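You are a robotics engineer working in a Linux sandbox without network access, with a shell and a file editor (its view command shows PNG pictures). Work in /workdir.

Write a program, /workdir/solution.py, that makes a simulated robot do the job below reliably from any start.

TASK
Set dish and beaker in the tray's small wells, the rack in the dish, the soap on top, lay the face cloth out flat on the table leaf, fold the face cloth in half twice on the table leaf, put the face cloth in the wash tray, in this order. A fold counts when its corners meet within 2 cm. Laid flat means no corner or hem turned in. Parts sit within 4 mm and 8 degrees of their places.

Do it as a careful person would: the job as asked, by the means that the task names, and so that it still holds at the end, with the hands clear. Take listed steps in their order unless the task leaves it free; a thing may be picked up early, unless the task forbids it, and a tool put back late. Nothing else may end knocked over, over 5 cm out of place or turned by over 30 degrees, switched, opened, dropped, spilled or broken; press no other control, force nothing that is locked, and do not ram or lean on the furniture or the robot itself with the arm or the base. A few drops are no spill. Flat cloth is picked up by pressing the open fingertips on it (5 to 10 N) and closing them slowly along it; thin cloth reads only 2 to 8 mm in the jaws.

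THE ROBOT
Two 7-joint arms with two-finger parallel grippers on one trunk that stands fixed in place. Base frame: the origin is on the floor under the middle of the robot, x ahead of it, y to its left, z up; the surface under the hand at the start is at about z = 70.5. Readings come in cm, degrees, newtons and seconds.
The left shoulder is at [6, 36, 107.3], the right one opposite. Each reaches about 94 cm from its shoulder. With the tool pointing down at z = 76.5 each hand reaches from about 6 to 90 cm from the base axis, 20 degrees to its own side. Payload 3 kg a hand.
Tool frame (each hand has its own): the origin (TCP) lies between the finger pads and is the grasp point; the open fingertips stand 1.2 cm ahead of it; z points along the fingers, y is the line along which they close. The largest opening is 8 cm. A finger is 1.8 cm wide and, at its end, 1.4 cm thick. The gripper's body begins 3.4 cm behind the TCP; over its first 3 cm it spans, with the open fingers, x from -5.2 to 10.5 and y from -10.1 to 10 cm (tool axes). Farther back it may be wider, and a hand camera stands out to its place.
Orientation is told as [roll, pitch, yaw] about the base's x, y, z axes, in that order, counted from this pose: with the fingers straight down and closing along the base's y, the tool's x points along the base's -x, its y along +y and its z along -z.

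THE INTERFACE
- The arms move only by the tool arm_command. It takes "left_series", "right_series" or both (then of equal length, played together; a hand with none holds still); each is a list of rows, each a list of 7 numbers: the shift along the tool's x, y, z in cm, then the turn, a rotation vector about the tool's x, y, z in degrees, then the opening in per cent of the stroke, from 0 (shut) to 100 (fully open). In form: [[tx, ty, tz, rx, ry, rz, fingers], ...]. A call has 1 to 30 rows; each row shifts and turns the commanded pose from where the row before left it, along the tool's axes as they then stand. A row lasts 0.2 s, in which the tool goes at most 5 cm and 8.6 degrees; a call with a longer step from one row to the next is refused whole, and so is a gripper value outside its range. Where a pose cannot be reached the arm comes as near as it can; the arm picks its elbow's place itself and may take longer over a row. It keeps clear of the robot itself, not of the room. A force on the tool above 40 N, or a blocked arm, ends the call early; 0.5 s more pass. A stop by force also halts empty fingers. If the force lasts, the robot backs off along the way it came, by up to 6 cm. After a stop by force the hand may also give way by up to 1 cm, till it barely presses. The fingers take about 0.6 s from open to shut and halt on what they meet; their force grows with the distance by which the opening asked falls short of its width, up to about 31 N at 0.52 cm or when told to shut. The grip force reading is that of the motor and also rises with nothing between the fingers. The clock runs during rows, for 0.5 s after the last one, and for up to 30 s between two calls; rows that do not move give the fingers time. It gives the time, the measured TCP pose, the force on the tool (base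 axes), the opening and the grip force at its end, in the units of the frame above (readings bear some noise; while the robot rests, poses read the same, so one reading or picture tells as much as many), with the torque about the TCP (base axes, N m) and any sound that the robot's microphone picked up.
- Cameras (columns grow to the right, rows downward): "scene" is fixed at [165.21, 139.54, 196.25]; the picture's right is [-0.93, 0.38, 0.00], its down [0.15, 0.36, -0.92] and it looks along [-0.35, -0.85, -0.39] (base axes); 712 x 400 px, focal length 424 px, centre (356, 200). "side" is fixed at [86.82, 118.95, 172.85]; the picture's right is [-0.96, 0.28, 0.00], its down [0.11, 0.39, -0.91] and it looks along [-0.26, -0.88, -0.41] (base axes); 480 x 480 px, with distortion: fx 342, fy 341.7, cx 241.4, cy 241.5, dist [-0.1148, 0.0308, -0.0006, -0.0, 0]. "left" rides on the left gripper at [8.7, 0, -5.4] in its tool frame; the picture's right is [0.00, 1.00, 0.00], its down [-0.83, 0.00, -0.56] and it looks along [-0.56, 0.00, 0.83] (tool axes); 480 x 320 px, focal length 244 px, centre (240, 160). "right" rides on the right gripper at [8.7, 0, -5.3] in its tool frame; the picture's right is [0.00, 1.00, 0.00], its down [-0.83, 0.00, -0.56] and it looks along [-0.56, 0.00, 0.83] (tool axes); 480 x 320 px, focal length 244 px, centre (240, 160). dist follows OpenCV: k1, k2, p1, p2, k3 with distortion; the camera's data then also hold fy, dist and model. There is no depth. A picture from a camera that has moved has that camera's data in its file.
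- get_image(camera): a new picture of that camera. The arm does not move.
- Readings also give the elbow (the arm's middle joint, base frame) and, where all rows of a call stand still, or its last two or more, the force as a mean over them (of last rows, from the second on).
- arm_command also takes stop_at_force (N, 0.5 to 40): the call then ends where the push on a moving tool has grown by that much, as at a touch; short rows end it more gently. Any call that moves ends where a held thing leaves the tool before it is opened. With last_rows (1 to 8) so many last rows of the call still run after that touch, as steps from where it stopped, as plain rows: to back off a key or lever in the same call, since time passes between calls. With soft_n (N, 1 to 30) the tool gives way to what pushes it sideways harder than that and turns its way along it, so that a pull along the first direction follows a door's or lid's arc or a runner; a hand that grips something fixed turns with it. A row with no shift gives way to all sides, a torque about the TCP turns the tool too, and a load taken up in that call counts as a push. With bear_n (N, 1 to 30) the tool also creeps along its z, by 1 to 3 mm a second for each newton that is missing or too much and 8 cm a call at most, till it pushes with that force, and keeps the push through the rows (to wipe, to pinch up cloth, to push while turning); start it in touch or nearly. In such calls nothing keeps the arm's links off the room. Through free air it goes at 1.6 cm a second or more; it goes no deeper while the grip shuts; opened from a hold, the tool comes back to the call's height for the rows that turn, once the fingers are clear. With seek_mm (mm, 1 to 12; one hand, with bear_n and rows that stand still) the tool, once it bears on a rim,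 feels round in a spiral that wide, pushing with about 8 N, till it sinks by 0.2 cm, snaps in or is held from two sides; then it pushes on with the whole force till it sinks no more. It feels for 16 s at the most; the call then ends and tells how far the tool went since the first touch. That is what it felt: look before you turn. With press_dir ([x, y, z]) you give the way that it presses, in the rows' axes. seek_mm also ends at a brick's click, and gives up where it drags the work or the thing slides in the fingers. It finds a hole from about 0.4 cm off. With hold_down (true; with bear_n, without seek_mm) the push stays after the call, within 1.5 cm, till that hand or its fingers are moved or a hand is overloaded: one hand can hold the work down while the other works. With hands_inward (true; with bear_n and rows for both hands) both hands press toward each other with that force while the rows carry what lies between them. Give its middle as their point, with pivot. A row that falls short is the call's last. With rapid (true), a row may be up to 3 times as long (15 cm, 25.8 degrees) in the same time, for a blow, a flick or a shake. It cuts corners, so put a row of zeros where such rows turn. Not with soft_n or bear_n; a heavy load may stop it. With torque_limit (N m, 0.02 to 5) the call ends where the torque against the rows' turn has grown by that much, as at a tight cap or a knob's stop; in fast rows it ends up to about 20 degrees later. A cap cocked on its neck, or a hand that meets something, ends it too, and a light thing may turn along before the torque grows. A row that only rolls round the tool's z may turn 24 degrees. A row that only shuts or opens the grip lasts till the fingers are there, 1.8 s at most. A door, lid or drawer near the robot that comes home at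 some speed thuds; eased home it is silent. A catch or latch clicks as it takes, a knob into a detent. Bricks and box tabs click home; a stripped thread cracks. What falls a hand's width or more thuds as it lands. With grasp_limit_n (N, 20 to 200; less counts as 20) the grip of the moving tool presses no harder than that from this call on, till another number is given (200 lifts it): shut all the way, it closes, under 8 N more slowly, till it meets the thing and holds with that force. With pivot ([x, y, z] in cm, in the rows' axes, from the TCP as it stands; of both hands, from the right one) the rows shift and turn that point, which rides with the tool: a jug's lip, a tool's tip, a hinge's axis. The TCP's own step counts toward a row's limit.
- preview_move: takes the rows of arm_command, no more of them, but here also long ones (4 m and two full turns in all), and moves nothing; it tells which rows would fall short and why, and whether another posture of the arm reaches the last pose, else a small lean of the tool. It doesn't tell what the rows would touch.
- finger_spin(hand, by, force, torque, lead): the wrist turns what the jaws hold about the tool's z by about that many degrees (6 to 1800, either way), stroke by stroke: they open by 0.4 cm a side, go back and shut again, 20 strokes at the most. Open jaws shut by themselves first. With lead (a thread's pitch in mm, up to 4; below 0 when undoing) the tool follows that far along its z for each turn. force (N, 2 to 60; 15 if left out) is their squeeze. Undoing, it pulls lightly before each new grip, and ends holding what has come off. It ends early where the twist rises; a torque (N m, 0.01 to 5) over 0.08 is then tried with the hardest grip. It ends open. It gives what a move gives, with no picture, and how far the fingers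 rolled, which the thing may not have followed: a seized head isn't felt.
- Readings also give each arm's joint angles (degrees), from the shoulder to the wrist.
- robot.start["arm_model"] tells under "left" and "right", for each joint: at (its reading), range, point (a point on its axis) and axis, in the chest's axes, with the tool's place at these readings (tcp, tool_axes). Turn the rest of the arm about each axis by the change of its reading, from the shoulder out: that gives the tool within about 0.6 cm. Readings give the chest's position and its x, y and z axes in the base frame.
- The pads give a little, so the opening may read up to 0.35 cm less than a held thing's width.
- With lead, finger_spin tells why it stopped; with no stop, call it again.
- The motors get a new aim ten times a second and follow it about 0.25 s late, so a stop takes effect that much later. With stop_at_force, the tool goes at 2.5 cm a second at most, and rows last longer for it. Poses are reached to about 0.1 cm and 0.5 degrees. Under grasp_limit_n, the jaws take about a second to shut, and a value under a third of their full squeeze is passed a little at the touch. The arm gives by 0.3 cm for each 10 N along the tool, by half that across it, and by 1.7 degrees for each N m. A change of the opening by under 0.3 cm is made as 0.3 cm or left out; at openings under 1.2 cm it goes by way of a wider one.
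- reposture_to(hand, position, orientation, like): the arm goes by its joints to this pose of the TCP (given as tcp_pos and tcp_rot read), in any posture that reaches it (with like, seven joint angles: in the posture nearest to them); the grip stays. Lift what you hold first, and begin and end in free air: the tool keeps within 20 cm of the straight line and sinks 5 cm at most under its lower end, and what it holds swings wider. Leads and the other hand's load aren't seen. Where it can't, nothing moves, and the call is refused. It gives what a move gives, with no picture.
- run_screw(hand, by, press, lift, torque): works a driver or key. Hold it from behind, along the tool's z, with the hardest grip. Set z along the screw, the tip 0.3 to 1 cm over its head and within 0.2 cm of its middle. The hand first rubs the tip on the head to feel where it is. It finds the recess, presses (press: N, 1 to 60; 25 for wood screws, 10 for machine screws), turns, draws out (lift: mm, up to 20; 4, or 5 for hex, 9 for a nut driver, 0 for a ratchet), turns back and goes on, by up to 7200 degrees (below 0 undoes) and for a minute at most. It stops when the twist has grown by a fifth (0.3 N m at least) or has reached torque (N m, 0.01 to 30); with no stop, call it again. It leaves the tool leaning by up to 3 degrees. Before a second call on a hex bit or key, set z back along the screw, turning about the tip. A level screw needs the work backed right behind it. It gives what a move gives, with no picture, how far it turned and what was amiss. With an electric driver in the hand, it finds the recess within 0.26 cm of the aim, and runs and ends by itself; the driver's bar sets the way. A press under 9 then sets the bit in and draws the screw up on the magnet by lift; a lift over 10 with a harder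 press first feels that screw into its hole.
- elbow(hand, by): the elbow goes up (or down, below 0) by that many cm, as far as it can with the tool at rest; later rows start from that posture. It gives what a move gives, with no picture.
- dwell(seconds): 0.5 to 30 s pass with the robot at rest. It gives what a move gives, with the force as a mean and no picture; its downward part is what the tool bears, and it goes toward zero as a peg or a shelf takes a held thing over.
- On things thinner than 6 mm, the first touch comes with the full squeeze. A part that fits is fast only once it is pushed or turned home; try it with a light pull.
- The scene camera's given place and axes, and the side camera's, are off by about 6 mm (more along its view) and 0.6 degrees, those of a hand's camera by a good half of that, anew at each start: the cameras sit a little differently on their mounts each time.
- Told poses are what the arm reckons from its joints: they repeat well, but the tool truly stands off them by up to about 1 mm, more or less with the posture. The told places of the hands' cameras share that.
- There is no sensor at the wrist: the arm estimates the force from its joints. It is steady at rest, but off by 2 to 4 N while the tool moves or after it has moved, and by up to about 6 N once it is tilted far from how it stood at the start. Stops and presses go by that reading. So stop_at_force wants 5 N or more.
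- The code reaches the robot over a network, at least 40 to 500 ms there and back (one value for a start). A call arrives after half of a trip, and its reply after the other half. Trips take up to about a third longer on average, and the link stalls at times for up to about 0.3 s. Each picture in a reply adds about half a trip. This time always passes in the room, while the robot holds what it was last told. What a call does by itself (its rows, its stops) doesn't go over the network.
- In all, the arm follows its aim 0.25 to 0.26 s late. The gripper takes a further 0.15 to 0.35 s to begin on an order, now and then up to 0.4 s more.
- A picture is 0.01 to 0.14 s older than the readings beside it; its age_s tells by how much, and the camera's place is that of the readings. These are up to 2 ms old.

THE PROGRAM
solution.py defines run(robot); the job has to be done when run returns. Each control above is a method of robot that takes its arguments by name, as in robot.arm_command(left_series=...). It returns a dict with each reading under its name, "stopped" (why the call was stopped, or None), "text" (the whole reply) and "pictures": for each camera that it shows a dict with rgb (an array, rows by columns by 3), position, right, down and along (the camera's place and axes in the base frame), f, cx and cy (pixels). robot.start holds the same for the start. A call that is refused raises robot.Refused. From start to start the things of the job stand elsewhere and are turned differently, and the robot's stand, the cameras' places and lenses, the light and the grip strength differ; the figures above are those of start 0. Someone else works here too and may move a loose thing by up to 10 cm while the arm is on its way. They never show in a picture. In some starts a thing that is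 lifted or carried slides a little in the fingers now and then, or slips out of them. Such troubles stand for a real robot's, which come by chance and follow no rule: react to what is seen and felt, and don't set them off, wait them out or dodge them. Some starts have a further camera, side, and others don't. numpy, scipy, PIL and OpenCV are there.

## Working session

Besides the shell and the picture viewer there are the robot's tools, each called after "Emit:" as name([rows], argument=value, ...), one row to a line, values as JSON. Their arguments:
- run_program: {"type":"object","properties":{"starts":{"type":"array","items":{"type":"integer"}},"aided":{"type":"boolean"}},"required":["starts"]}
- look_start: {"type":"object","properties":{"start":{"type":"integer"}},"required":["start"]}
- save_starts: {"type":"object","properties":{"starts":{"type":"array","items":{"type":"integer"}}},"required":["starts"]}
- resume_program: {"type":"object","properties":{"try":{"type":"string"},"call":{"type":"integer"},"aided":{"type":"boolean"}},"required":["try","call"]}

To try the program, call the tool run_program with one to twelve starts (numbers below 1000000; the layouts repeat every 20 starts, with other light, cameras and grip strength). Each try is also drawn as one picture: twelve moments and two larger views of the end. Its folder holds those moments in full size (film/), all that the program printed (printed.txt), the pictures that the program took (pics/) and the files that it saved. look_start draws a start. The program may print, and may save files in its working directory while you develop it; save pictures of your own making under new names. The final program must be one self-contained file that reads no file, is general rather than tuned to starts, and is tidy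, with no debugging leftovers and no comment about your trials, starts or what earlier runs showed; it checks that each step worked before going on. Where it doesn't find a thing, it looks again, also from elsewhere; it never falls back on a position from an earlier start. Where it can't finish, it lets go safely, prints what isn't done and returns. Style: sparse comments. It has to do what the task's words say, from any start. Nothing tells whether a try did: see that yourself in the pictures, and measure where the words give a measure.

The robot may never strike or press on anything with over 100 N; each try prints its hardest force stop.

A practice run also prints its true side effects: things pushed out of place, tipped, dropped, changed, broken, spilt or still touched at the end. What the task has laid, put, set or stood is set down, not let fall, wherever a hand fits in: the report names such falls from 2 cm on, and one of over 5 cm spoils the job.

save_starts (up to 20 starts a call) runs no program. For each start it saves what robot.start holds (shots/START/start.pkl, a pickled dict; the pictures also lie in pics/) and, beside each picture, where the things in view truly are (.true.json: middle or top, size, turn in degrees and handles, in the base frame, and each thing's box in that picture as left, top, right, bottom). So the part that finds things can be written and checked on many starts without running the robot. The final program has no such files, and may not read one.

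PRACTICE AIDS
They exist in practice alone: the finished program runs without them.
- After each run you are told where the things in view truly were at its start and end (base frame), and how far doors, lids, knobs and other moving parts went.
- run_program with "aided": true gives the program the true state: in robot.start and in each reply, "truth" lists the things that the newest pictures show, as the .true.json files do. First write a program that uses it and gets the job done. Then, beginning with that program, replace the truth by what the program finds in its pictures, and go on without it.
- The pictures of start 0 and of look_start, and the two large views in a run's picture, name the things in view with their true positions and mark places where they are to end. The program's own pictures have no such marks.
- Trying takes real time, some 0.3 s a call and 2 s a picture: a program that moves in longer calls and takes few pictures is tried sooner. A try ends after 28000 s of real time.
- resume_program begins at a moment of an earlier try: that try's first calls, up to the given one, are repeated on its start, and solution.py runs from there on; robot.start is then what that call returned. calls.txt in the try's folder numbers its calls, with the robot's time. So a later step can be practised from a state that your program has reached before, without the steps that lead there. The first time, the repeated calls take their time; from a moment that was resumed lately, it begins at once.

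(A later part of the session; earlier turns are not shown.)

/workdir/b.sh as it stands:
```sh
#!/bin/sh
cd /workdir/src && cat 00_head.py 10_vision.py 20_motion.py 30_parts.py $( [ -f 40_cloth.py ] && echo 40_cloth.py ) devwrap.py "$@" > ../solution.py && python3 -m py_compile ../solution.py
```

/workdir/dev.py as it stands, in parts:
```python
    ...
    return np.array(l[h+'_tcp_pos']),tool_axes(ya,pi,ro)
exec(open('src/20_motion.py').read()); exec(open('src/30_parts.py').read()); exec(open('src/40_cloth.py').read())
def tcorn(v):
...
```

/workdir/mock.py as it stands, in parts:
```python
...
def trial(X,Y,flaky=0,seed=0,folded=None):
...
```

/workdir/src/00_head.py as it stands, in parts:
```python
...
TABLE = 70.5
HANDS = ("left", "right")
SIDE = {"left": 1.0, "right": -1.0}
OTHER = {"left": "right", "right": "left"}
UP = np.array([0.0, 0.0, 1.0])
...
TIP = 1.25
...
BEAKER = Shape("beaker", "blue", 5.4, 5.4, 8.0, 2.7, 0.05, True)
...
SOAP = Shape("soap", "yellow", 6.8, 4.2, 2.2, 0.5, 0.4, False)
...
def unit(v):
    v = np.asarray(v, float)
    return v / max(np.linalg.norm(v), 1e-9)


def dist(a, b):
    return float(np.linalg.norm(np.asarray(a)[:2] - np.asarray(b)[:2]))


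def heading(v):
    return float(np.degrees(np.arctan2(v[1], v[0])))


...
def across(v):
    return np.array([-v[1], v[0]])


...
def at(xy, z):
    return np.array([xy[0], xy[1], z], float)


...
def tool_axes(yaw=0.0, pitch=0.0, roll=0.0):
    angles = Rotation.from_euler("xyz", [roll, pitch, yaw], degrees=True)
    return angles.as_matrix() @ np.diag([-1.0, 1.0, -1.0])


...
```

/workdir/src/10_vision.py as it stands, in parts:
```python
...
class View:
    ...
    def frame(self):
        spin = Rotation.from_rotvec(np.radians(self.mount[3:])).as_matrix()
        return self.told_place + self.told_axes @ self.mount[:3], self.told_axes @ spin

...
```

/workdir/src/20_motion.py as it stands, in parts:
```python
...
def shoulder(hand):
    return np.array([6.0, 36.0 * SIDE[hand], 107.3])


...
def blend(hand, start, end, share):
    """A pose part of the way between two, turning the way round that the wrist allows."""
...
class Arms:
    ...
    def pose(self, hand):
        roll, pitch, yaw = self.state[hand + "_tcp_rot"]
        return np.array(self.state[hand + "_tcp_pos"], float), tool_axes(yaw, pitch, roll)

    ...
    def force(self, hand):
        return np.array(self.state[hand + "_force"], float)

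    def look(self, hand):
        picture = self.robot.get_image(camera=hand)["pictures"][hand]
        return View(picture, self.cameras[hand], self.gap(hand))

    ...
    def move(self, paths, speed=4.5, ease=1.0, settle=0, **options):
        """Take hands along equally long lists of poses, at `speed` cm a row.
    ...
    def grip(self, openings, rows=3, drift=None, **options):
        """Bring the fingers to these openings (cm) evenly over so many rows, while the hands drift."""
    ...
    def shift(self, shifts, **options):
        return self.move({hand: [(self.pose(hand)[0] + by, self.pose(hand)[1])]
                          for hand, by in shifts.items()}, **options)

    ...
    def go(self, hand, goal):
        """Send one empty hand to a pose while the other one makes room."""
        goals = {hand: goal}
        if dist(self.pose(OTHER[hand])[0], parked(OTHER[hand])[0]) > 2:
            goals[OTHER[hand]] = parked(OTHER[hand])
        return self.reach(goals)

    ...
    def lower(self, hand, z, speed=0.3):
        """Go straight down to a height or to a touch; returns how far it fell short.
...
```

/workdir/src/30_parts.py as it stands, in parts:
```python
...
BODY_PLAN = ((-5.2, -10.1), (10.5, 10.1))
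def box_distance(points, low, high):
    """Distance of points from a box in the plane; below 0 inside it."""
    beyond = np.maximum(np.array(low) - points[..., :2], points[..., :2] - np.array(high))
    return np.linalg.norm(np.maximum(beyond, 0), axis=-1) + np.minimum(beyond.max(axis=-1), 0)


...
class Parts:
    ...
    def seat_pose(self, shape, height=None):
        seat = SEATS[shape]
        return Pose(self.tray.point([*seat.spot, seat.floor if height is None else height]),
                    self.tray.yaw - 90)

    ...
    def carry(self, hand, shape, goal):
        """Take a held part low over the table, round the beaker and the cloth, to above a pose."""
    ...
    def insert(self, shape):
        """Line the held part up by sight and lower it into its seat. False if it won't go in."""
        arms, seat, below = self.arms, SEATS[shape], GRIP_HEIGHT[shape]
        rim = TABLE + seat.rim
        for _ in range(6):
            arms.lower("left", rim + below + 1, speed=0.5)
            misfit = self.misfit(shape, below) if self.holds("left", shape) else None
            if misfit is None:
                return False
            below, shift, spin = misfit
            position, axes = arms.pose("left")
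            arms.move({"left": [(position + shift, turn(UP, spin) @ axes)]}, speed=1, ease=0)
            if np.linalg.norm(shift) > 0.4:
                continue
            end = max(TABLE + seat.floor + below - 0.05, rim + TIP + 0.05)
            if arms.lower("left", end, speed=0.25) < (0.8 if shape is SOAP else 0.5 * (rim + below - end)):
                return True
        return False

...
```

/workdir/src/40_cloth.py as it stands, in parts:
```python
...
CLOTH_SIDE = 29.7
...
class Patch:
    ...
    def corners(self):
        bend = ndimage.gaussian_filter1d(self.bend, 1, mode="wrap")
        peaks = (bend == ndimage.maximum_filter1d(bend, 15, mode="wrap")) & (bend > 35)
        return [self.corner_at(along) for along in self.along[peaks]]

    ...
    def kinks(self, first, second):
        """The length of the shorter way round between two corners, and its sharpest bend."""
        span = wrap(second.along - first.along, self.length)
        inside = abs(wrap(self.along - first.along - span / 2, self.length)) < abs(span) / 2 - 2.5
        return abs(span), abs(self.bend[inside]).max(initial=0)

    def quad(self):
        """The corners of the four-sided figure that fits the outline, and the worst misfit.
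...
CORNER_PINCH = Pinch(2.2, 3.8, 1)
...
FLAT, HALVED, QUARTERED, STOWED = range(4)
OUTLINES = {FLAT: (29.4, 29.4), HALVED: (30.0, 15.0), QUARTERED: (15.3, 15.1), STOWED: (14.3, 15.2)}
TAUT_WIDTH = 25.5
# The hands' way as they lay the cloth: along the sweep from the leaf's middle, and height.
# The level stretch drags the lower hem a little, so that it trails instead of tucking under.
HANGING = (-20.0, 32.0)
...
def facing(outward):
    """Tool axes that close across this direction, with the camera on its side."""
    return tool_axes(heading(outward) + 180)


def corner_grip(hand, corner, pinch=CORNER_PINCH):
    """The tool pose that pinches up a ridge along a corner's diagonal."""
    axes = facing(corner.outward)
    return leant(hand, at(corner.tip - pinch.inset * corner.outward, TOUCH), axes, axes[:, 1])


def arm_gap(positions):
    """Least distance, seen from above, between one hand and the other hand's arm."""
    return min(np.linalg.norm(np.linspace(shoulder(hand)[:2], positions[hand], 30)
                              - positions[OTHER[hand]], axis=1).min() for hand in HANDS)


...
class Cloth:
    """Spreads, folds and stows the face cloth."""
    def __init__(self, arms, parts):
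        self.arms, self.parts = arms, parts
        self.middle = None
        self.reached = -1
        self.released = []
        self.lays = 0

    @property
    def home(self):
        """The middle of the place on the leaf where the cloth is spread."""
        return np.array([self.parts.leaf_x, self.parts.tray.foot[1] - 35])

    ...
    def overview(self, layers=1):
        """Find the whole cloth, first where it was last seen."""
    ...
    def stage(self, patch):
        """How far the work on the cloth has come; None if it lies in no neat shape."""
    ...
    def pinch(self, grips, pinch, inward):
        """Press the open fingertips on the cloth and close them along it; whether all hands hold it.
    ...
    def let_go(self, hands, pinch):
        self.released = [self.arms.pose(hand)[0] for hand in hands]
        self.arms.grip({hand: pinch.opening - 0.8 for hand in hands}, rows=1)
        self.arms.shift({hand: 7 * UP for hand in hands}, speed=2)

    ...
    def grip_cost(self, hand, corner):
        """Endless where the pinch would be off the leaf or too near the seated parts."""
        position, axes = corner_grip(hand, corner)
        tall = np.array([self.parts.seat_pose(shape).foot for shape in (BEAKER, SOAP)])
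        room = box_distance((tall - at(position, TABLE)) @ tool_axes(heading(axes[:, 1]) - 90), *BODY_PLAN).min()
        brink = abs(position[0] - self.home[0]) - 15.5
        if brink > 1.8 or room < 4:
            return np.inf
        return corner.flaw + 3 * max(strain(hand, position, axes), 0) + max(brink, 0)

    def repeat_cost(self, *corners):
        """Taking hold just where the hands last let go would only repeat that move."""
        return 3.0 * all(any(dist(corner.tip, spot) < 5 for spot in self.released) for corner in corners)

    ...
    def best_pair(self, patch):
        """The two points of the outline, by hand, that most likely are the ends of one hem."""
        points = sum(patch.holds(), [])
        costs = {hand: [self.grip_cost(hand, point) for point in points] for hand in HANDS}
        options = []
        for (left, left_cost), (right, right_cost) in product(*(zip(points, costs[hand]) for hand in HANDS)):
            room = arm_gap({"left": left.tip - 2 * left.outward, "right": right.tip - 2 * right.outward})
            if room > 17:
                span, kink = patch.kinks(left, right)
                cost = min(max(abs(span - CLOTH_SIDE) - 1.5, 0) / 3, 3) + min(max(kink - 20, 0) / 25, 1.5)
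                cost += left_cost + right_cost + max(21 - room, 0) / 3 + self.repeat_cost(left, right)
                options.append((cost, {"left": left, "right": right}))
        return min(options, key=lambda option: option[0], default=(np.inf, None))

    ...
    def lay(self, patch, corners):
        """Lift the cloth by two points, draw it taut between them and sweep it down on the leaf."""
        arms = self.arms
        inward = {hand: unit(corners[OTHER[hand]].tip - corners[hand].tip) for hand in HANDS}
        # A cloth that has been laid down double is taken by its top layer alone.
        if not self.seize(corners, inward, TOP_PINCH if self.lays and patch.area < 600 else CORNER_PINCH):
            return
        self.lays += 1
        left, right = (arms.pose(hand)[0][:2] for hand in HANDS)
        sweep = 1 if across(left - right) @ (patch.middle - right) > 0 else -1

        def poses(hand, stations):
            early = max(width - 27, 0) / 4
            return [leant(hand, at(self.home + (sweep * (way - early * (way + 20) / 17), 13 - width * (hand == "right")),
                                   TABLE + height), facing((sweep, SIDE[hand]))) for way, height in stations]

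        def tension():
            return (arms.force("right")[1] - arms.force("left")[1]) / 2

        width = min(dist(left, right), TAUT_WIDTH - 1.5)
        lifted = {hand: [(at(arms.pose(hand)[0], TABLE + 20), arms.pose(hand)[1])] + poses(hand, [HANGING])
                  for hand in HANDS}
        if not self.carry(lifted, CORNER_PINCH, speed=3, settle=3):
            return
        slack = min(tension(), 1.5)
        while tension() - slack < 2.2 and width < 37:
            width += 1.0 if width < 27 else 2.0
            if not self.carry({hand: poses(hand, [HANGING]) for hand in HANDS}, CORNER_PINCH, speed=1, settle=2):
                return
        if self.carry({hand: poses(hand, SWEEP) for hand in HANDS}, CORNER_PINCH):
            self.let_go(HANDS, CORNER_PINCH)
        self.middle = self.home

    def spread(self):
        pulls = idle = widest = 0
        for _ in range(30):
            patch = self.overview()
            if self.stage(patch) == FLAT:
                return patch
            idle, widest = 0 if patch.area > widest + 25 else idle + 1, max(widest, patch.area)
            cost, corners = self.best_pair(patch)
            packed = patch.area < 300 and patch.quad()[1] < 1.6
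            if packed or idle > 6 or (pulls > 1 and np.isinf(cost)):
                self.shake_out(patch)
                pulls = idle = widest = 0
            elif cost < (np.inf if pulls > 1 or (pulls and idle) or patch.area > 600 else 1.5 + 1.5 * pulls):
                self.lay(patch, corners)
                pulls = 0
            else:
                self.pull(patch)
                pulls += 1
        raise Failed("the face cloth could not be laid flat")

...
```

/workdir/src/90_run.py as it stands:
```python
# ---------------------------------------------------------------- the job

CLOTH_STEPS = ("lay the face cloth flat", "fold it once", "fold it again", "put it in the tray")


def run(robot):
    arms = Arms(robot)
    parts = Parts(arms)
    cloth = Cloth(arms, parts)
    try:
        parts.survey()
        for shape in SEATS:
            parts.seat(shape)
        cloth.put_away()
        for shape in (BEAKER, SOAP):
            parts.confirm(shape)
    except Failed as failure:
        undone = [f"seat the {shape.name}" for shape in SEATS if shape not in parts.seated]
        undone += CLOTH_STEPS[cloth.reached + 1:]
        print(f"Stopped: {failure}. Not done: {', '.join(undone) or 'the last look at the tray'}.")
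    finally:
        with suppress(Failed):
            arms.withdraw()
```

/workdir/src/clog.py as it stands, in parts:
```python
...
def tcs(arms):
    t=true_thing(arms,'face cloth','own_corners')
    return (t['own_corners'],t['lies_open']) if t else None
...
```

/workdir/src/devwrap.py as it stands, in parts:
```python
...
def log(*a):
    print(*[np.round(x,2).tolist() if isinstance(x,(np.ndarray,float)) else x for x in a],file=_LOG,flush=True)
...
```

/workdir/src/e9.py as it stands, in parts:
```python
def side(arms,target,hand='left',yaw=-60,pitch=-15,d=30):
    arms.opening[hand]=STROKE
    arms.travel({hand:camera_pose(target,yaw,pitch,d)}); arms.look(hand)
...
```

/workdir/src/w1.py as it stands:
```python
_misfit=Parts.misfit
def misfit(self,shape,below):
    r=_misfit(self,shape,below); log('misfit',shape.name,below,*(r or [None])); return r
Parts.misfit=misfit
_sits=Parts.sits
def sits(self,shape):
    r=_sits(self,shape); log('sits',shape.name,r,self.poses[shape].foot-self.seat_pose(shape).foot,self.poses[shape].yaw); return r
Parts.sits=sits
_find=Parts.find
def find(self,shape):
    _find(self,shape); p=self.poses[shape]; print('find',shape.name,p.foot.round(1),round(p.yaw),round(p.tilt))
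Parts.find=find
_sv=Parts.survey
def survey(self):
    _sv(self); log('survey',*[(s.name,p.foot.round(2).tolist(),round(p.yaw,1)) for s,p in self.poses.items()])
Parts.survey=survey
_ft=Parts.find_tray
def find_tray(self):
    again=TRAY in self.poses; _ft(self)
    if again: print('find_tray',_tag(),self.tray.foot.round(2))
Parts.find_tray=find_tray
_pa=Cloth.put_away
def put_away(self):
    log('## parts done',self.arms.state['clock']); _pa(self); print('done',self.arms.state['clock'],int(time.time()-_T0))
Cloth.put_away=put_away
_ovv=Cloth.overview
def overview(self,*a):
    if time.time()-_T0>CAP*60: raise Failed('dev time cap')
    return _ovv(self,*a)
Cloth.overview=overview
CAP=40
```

```bash
cd /workdir && python3 - <<'E'
def sub(f,a,b):
    s=open(f).read(); assert s.count(a)==1,(s.count(a),a); open(f,'w').write(s.replace(a,b))
P='src/30_parts.py'; C='src/40_cloth.py'
sub(P,'''            arms.lower("left", rim + below + 1, speed=0.5)
''','''            position, axes = arms.pose("left")
            arms.move({"left": [(at(position, rim + below + 1), axes)]}, speed=0.5, ease=0, settle=1, stop_at_force=12)
''')
sub(C,'''def arm_gap(positions):
    """Least distance, seen from above, between one hand and the other hand's arm."""
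    return min(np.linalg.norm(np.linspace(shoulder(hand)[:2], positions[hand], 30)
                              - positions[OTHER[hand]], axis=1).min() for hand in HANDS)
''','''def elbow_room(poses):
    """The room to spare, seen from above, between one hand and the other hand or its arm."""
    arm = min(np.linalg.norm(np.linspace(shoulder(hand), poses[hand][0], 30)[:, :2]
                             - poses[OTHER[hand]][0][:2], axis=1).min() for hand in HANDS)
    left, right = ((position + BODY_CORE @ axes.T)[:, :2] for position, axes in poses.values())
    return min(arm - 15.5, np.linalg.norm(left[:, None] - right, axis=2).min() - 9)


def swing(starts, ends):
    """Paths for both hands from one pair of poses to another, bent apart where they would meet."""
    paths = {hand: [] for hand in HANDS}
    for share in np.linspace(0, 1, 9):
        poses = {hand: blend(hand, starts[hand], ends[hand], share) for hand in HANDS}
        apart = unit(poses["left"][0] - poses["right"][0]) * max(-elbow_room(poses), 0) / 2
        for hand, (position, axes) in poses.items():
            paths[hand].append((position + SIDE[hand] * apart, axes))
    return paths


def sweep_way(left, right, middle):
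    """1 if cloth held at these two points is laid away from the robot with its face up, else -1."""
    return 1 if across(left - right) @ (middle - right) > 0 else -1
''')
sub(C,'''TAUT_WIDTH = 25.5
''','''# The gripper's body and its camera reach about 3 cm beyond these points of the tool frame.
BODY_CORE = np.array([(0, y, 0) for y in (-7.2, -3.6, 0, 3.6, 7.2)] + [(7.5, 0, 0)])
TAUT_WIDTH = 25.5
''')
sub(C,'''        self.lays = 0

''','''        self.sweeps = []

''')
sub(C,'''        self.arms.grip({hand: pinch.opening - 0.8 for hand in hands}, rows=1)
''','''        if any(self.arms.opening[hand] < pinch.opening - 0.8 for hand in hands):
            self.arms.grip({hand: pinch.opening - 0.8 for hand in hands}, rows=1)
''')
sub(C,'''        costs = {hand: [self.grip_cost(hand, point) for point in points] for hand in HANDS}
        options = []
        for (left, left_cost), (right, right_cost) in product(*(zip(points, costs[hand]) for hand in HANDS)):
            room = arm_gap({"left": left.tip - 2 * left.outward, "right": right.tip - 2 * right.outward})
            if room > 17:
                span, kink = patch.kinks(left, right)
                cost = min(max(abs(span - CLOTH_SIDE) - 1.5, 0) / 3, 3) + min(max(kink - 20, 0) / 25, 1.5)
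                cost += left_cost + right_cost + max(21 - room, 0) / 3 + self.repeat_cost(left, right)
                options.append((cost, {"left": left, "right": right}))
''','''        holds = [[(point, corner_grip(hand, point), self.grip_cost(hand, point)) for point in points] for hand in HANDS]
        options = []
        for (left, left_grip, left_cost), (right, right_grip, right_cost) in product(*holds):
            room = elbow_room({"left": left_grip, "right": right_grip})
            if room > 1.5:
                span, kink = patch.kinks(left, right)
                cost = min(max(abs(span - CLOTH_SIDE) - 1.5, 0) / 3, 3) + min(max(kink - 20, 0) / 25, 1.5)
                cost += left_cost + right_cost + max(5.5 - room, 0) / 3 + self.repeat_cost(left, right)
                cost += 0.6 * (sweep_way(left.tip, right.tip, patch.middle) < 0)
                options.append((cost, {"left": left, "right": right}))
''')
sub(C,'''TOP_PINCH if self.lays and patch.area < 600 else CORNER_PINCH):
            return
        self.lays += 1
        left, right = (arms.pose(hand)[0][:2] for hand in HANDS)
        sweep = 1 if across(left - right) @ (patch.middle - right) > 0 else -1
''','''TOP_PINCH if self.sweeps and patch.area < 600 else CORNER_PINCH):
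            return
        left, right = (arms.pose(hand)[0][:2] for hand in HANDS)
        sweep = sweep_way(left, right, patch.middle)
        self.sweeps.append(sweep)
''')
sub(C,'''        width = min(dist(left, right), TAUT_WIDTH - 1.5)
        lifted = {hand: [(at(arms.pose(hand)[0], TABLE + 20), arms.pose(hand)[1])] + poses(hand, [HANGING])
                  for hand in HANDS}
        if not self.carry(lifted, CORNER_PINCH, speed=3, settle=3):
''','''        width = np.clip(dist(left, right), 19.5, TAUT_WIDTH - 1.5)
        lifted = {hand: (at(arms.pose(hand)[0], TABLE + 20), arms.pose(hand)[1]) for hand in HANDS}
        hanging = {hand: poses(hand, [HANGING])[0] for hand in HANDS}
        if not self.carry(swing(lifted, hanging), CORNER_PINCH, speed=3, settle=3):
''')
sub(C,'''    def spread(self):
        pulls = idle = widest = 0
        for _ in range(30):
            patch = self.overview()
            if self.stage(patch) == FLAT:
''','''    def spread(self):
        """Lay the cloth flat, with the hem that it was held by at the far side.

        That hem lies a little short, so it belongs on the inside of the folds.
        """
        pulls = idle = widest = 0
        for _ in range(30):
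            patch = self.overview()
            if self.stage(patch) == FLAT and self.sweeps[-1:] != [-1]:
''')
E
cat > src/w3.py <<'E'
import os
START=int(os.path.basename(os.getcwd()).split('start')[1].split('_')[0])
_stow=Cloth.stow
def stow(self,patch,extra):
    if extra==0 and not getattr(self,'patted',0):
        self.patted=1; arms=self.arms; q=patch.quad()[0]
        spots={'c2':q[1]+(1.6,2.0),'c5':q[1]+(4,4.5),'cr':q[2]+(-2,2.5),'hem':(q[0]+q[1])/2+(1.5,0)}
        def rel():
            C=np.array(tcs(arms)[0]); C=C[np.argsort(C[:,2])]; return (C[1:]-C[0]).round(1).tolist()
        log('## pat','before',rel()); names=list(spots); names=names[START%4:]+names[:START%4]
        for n in names[:3]:
            arms.opening['right']=0.6 if START%8<4 else 3; ax=facing(unit((-1,-1)))
            arms.go('right',(at(spots[n],TABLE+TIP+4.5),ax))
            arms.move({'right':[(at(spots[n],TABLE+TIP+2.2),ax)]},speed=.5,ease=0,stop_at_force=8)
            arms.grip({'right':arms.opening['right']},rows=8,bear_n=7); z=arms.pose('right')[0][2]-TABLE-TIP; f=arms.force('right')[2]
            arms.shift({'right':9*UP},speed=2,settle=3); arms.look('right'); log('## pat',n,arms.opening['right'],z,f,rel())
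        patch=self.overview(4)
    return _stow(self,patch,extra)
Cloth.stow=stow
E
time python3 mock.py; python3 - <<'E'
from dev import *
import re,ast
# elbow room at all past two-handed pinches, and along the swing
out=[]
for d in sorted(glob.glob('runs/0[234]*')):
    try: L=open(d+'/log.txt').readlines()
    except: continue
    for i,l in enumerate(L):
        if l.startswith('## take_corners True') and "'left'" in l and "'right'" in l and 'pinch-grip' in L[i-1]:
            g=re.findall(r"\('[lr]', (\[.*?\]), (\[.*?\])",L[i-1]); P={h:(np.array(ast.literal_eval(p)),tool_axes(*ast.literal_eval(r)[::-1])) for h,(p,r) in zip(HANDS,g)}
            if 'carry-move' not in L[i+1]: continue
            g=re.findall(r"\('[lr]', (\[.*?\]), (\[.*?\])",L[i+1]); Q={h:(np.array(ast.literal_eval(p)),tool_axes(*ast.literal_eval(r)[::-1])) for h,(p,r) in zip(HANDS,g)}
            if len(Q)<2 or Q['left'][0][2]<90: continue
            m=min(elbow_room({h:blend(h,P[h],Q[h],s) for h in HANDS}) for s in np.linspace(0,1,11))
            out.append((round(m,1),round(elbow_room(P),1),round(dist(P['left'][0],P['right'][0]),1),d[5:],'stopped' in L[i+1]))
print(len(out),sorted(out)[:14])
E
```

```text
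45.5 16.5 pull lay lay lay lay lay fold_o fold_a stow [23.3 65.7] 342 []
45.5 36.5 pull lay lay fold_o fold_a stow [23.4 64. ] 240 []
60.5 36.5 pull lay lay lay lay lay fold_o fold_a stow [31.7 71. ] 343 [('travel', 'reach', 'right')]
65.5 31.5 pull lay lay lay lay lay lay lay lay shake_ pull lay lay lay fold_o fold_a stow [31.7 73.4] 628 [('travel', 'reach', 'left')]
60.5 21.5 pull lay lay fold_o fold_a stow [30.2 72.6] 237 [('travel', 'reach', 'left')]
55.5 26.5 pull lay lay fold_o fold_a stow [27.5 69. ] 259 []
55.5 26.5 pull lay lay lay fold_o fold_a stow [27.4 69. ] 282 []
45.5 16.5 shake_ pull lay fold_o fold_a stow [23.3 68.1] 233 []
45.5 16.5 shake_ pull lay fold_o fold_a stow [23.3 68.1] 234 []
45.5 36.5 shake_ pull lay lay fold_o fold_a stow [23.7 64. ] 273 []
45.5 36.5 shake_ pull lay lay fold_o fold_a stow [23.7 64. ] 270 []
65.5 31.5 shake_ pull lay lay lay lay fold_o fold_a stow [31.7 73.4] 340 [('travel', 'reach', 'left')]
65.5 31.5 shake_ pull lay lay fold_o fold_a stow [31.7 73.4] 271 [('travel', 'reach', 'left')]
153 [(np.float64(-3.5), np.float64(0.5), 16.0, '039_start44', False), (np.float64(-3.1), np.float64(0.2), 23.2, '045_start50', True), (np.float64(-2.7), np.float64(0.5), 16.0, '027_start24', False), (np.float64(-2.6), np.float64(0.9), 16.5, '027_start24', False), (np.float64(-2.0), np.float64(-2.0), 18.5, '039_start27', False), (np.float64(-1.9), np.float64(1.8), 17.3, '039_start44', False), (np.float64(-1.1), np.float64(-1.1), 21.8, '039_start53', False), (np.float64(-0.9), np.float64(-0.9), 19.1, '039_start44', False), (np.float64(-0.9), np.float64(2.8), 21.9, '039_start35', False), (np.float64(-0.8), np.float64(-0.8), 18.8, '039_start44', False), (np.float64(-0.6), np.float64(3.3), 18.8, '039_start37', False), (np.float64(-0.4), np.float64(-0.2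), 19.1, '039_start44', False), (np.float64(-0.2), np.float64(1.5), 23.6, '039_start32', False), (np.float64(-0.1), np.float64(0.6), 19.8, '039_start27', False)]
real	0m56.011s
user	1m0.273s
sys	0m4.579s
```

```bash
cd /workdir && python3 - <<'E'
from mock import *
import mock
bp=Cloth.best_pair
def f(s,p):
    r=bp(s,p); print('  area %d cost %.2f'%(p.area,r[0]),r[1] and [((c.tip-s.home).round(1).tolist(),round(c.flaw,1),round(s.grip_cost(h,c),1)) for h,c in r[1].items()],s.sweeps,[(x[:2]-s.home).round(0).tolist() for x in s.released]); return r
Cloth.best_pair=f
trial(45.5,16.5); trial(65.5,31.5)
E
```

```text
  area 287 cost 3.77 [([-8.8, 17.4], np.float64(2.8), np.float64(2.8)), ([-7.0, -6.0], 0.0, 0.0)] [] []
  area 288 cost 3.47 [([-17.0, 16.0], 1.5, 1.5), ([-6.0, -6.0], 0.0, 0.0)] [] [[-7.0, -12.0]]
  area 867 cost 3.60 [([-14.6, 14.6], 0.0, 0.0), ([-14.6, -14.6], 0.0, 0.0)] [-1] [[-13.0, 13.0], [-13.0, -14.0]]
  area 866 cost 3.60 [([-14.6, 14.6], 0.0, 0.0), ([-14.6, -14.6], 0.0, 0.0)] [-1, -1] [[-13.0, 13.0], [-13.0, -13.0]]
  area 867 cost 3.60 [([-14.6, 14.6], 0.0, 0.0), ([-14.6, -14.6], 0.0, 0.0)] [-1, -1, -1] [[-13.0, 13.0], [-13.0, -13.0]]
  area 867 cost 0.00 [([14.8, 14.7], 0.0, 0.0), ([14.7, -14.6], 0.0, 0.0)] [-1, -1, -1, -1] [[-13.0, 13.0], [-13.0, -13.0]]
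45.5 16.5 pull lay lay lay lay lay fold_o fold_a stow [23.3 65.7] 342 []
  area 287 cost 3.77 [([-8.8, 17.4], np.float64(2.8), np.float64(2.8)), ([-7.0, -6.0], 0.0, 0.0)] [] []
  area 288 cost 3.47 [([-17.0, 16.0], 1.5, 1.5), ([-6.0, -6.0], 0.0, 0.0)] [] [[-7.0, -12.0]]
  area 868 cost 3.60 [([-14.6, 14.6], 0.0, 0.0), ([-14.6, -14.6], 0.0, 0.0)] [-1] [[-13.0, 13.0], [-13.0, -14.0]]
  area 867 cost 3.60 [([-14.6, 14.7], 0.0, 0.0), ([-14.6, -14.6], 0.0, 0.0)] [-1, -1] [[-13.0, 13.0], [-13.0, -13.0]]
  area 868 cost 3.60 [([-14.6, 14.6], 0.0, 0.0), ([-14.6, -14.6], 0.0, 0.0)] [-1, -1, -1] [[-13.0, 13.0], [-13.0, -13.0]]
  area 867 cost 3.60 [([-14.6, 14.6], 0.0, 0.0), ([-14.6, -14.6], 0.0, 0.0)] [-1, -1, -1, -1] [[-13.0, 13.0], [-13.0, -13.0]]
  area 868 cost 3.60 [([-14.6, 14.6], 0.0, 0.0), ([-14.6, -14.6], 0.0, 0.0)] [-1, -1, -1, -1, -1] [[-13.0, 13.0], [-13.0, -13.0]]
  area 867 cost 3.60 [([-14.6, 14.6], 0.0, 0.0), ([-14.6, -14.6], 0.0, 0.0)] [-1, -1, -1, -1, -1, -1] [[-13.0, 13.0], [-13.0, -13.0]]
  area 867 cost 3.60 [([-14.6, 14.6], 0.0, 0.0), ([-14.6, -14.6], 0.0, 0.0)] [-1, -1, -1, -1, -1, -1, -1] [[-13.0, 13.0], [-13.0, -13.0]]
  area 868 cost 3.60 [([-14.6, 14.6], 0.0, 0.0), ([-14.6, -14.6], 0.0, 0.0)] [-1, -1, -1, -1, -1, -1, -1, -1] [[-13.0, 13.0], [-13.0, -13.0]]
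  area 288 cost 3.57 [([-1.3, 3.6], np.float64(2.7), np.float64(2.7)), ([1.0, -19.9], 0.0, 0.0)] [-1, -1, -1, -1, -1, -1, -1, -1] [[-2.0, -28.0]]
  area 288 cost 3.66 [([-9.0, 2.0], 1.6, 1.6), ([2.0, -20.0], 0.0, 0.0)] [-1, -1, -1, -1, -1, -1, -1, -1] [[10.0, -22.0]]
  area 868 cost 3.60 [([-14.6, 14.6], 0.0, 0.0), ([-14.6, -14.6], 0.0, 0.0)] [-1, -1, -1, -1, -1, -1, -1, -1, -1] [[-13.0, 13.0], [-13.0, -14.0]]
  area 868 cost 0.00 [([14.7, 14.6], 0.0, 0.0), ([14.6, -14.6], 0.0, 0.0)] [-1, -1, -1, -1, -1, -1, -1, -1, -1, -1] [[-13.0, 13.0], [-13.0, -13.0]]
65.5 31.5 pull lay lay lay lay lay lay lay lay shake_ pull lay lay lay fold_o fold_a stow [31.7 73.4] 628 [('travel', 'reach', 'left')]
```

```bash
cd /workdir && python3 - <<'E'
from mock import *
import mock
bp=Cloth.best_pair; n=[0]
def f(s,p):
    r=bp(s,p)
    if p.area>800 and n[0]<3:
        n[0]+=1
        cs=p.corners(); print([((c.tip-s.home).round(1).tolist(),round(c.angle),round(c.flaw,1),c.along,[round(s.grip_cost(h,c),1) for h in HANDS]) for c in cs],p.length)
    return r
Cloth.best_pair=f
trial(45.5,16.5)
E
```

```text
[([-14.6, -14.6], 90, 0.0, np.float64(0.0), [10.7, 0.0]), ([14.7, -14.6], 89, 0.0, np.float64(29.0), [np.float64(8.7), 0.0]), ([14.7, 14.7], 89, 0.0, np.float64(58.5), [inf, inf]), ([-14.6, 14.6], 90, 0.0, np.float64(87.75), [0.0, 0.0])] 116.8339802606603
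[([-14.6, -14.6], 90, 0.0, np.float64(0.0), [10.7, 0.0]), ([14.7, -14.6], 90, 0.0, np.float64(29.25), [np.float64(8.7), 0.0]), ([14.7, 14.7], 89, 0.0, np.float64(58.5), [inf, inf]), ([-14.6, 14.6], 90, 0.0, np.float64(87.75), [0.0, 0.0])] 116.81400783382894
[([-14.6, -14.6], 90, 0.0, np.float64(0.0), [10.7, 0.0]), ([14.7, -14.6], 89, 0.0, np.float64(29.0), [np.float64(8.7), 0.0]), ([14.6, 14.7], 89, 0.0, np.float64(58.5), [inf, inf]), ([-14.6, 14.6], 90, 0.0, np.float64(87.75), [0.0, 0.0])] 116.84520845612093
45.5 16.5 pull lay lay lay lay lay fold_o fold_a stow [23.3 65.7] 342 []
```

```bash
cd /workdir && python3 - <<'E'
def sub(f,a,b):
    s=open(f).read(); assert s.count(a)==1,(s.count(a),a); open(f,'w').write(s.replace(a,b))
C='src/40_cloth.py'
sub(C,'''        tall = np.array([self.parts.seat_pose(shape).foot for shape in (BEAKER, SOAP)])
        room = box_distance((tall - at(position, TABLE)) @ tool_axes(heading(axes[:, 1]) - 90), *BODY_PLAN).min()
        brink = abs(position[0] - self.home[0]) - 15.5
        if brink > 1.8 or room < 4:
''','''        tall = [self.parts.seat_pose(shape).foot for shape in (BEAKER, SOAP)]
        room = min(dist(point, spot) for point in position + BODY_CORE @ axes.T for spot in tall)
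        brink = abs(position[0] - self.home[0]) - 15.5
        if brink > 1.8 or room < 8.5:
''')
E
time python3 mock.py && ./b.sh 90_run.py clog.py w1.py w3.py && echo built
```

```text
45.5 16.5 pull lay lay fold_o fold_a stow [23.4 65.7] 236 []
45.5 36.5 pull lay lay fold_o fold_a stow [23.4 64. ] 236 []
60.5 36.5 pull lay lay fold_o fold_a stow [31.7 71. ] 237 [('travel', 'reach', 'right')]
65.5 31.5 pull lay lay fold_o fold_a stow [31.7 73.4] 238 [('travel', 'reach', 'left')]
60.5 21.5 pull lay lay fold_o fold_a stow [30.2 72.6] 237 [('travel', 'reach', 'left')]
55.5 26.5 pull lay lay fold_o fold_a stow [27.5 69. ] 259 []
55.5 26.5 pull lay lay fold_o fold_a stow [27.5 69. ] 249 []
45.5 16.5 shake_ pull lay fold_o fold_a stow [23.3 68.1] 233 []
45.5 16.5 shake_ pull lay fold_o fold_a stow [23.3 68.1] 234 []
45.5 36.5 shake_ pull lay lay fold_o fold_a stow [23.7 64. ] 269 []
45.5 36.5 shake_ pull lay lay fold_o fold_a stow [23.7 64. ] 270 []
65.5 31.5 shake_ pull lay lay fold_o fold_a stow [31.7 73.3] 270 [('travel', 'reach', 'left')]
65.5 31.5 shake_ pull lay lay fold_o fold_a stow [31.7 73.4] 271 [('travel', 'reach', 'left')]
built
real	0m46.213s
user	0m48.548s
sys	0m4.172s
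```

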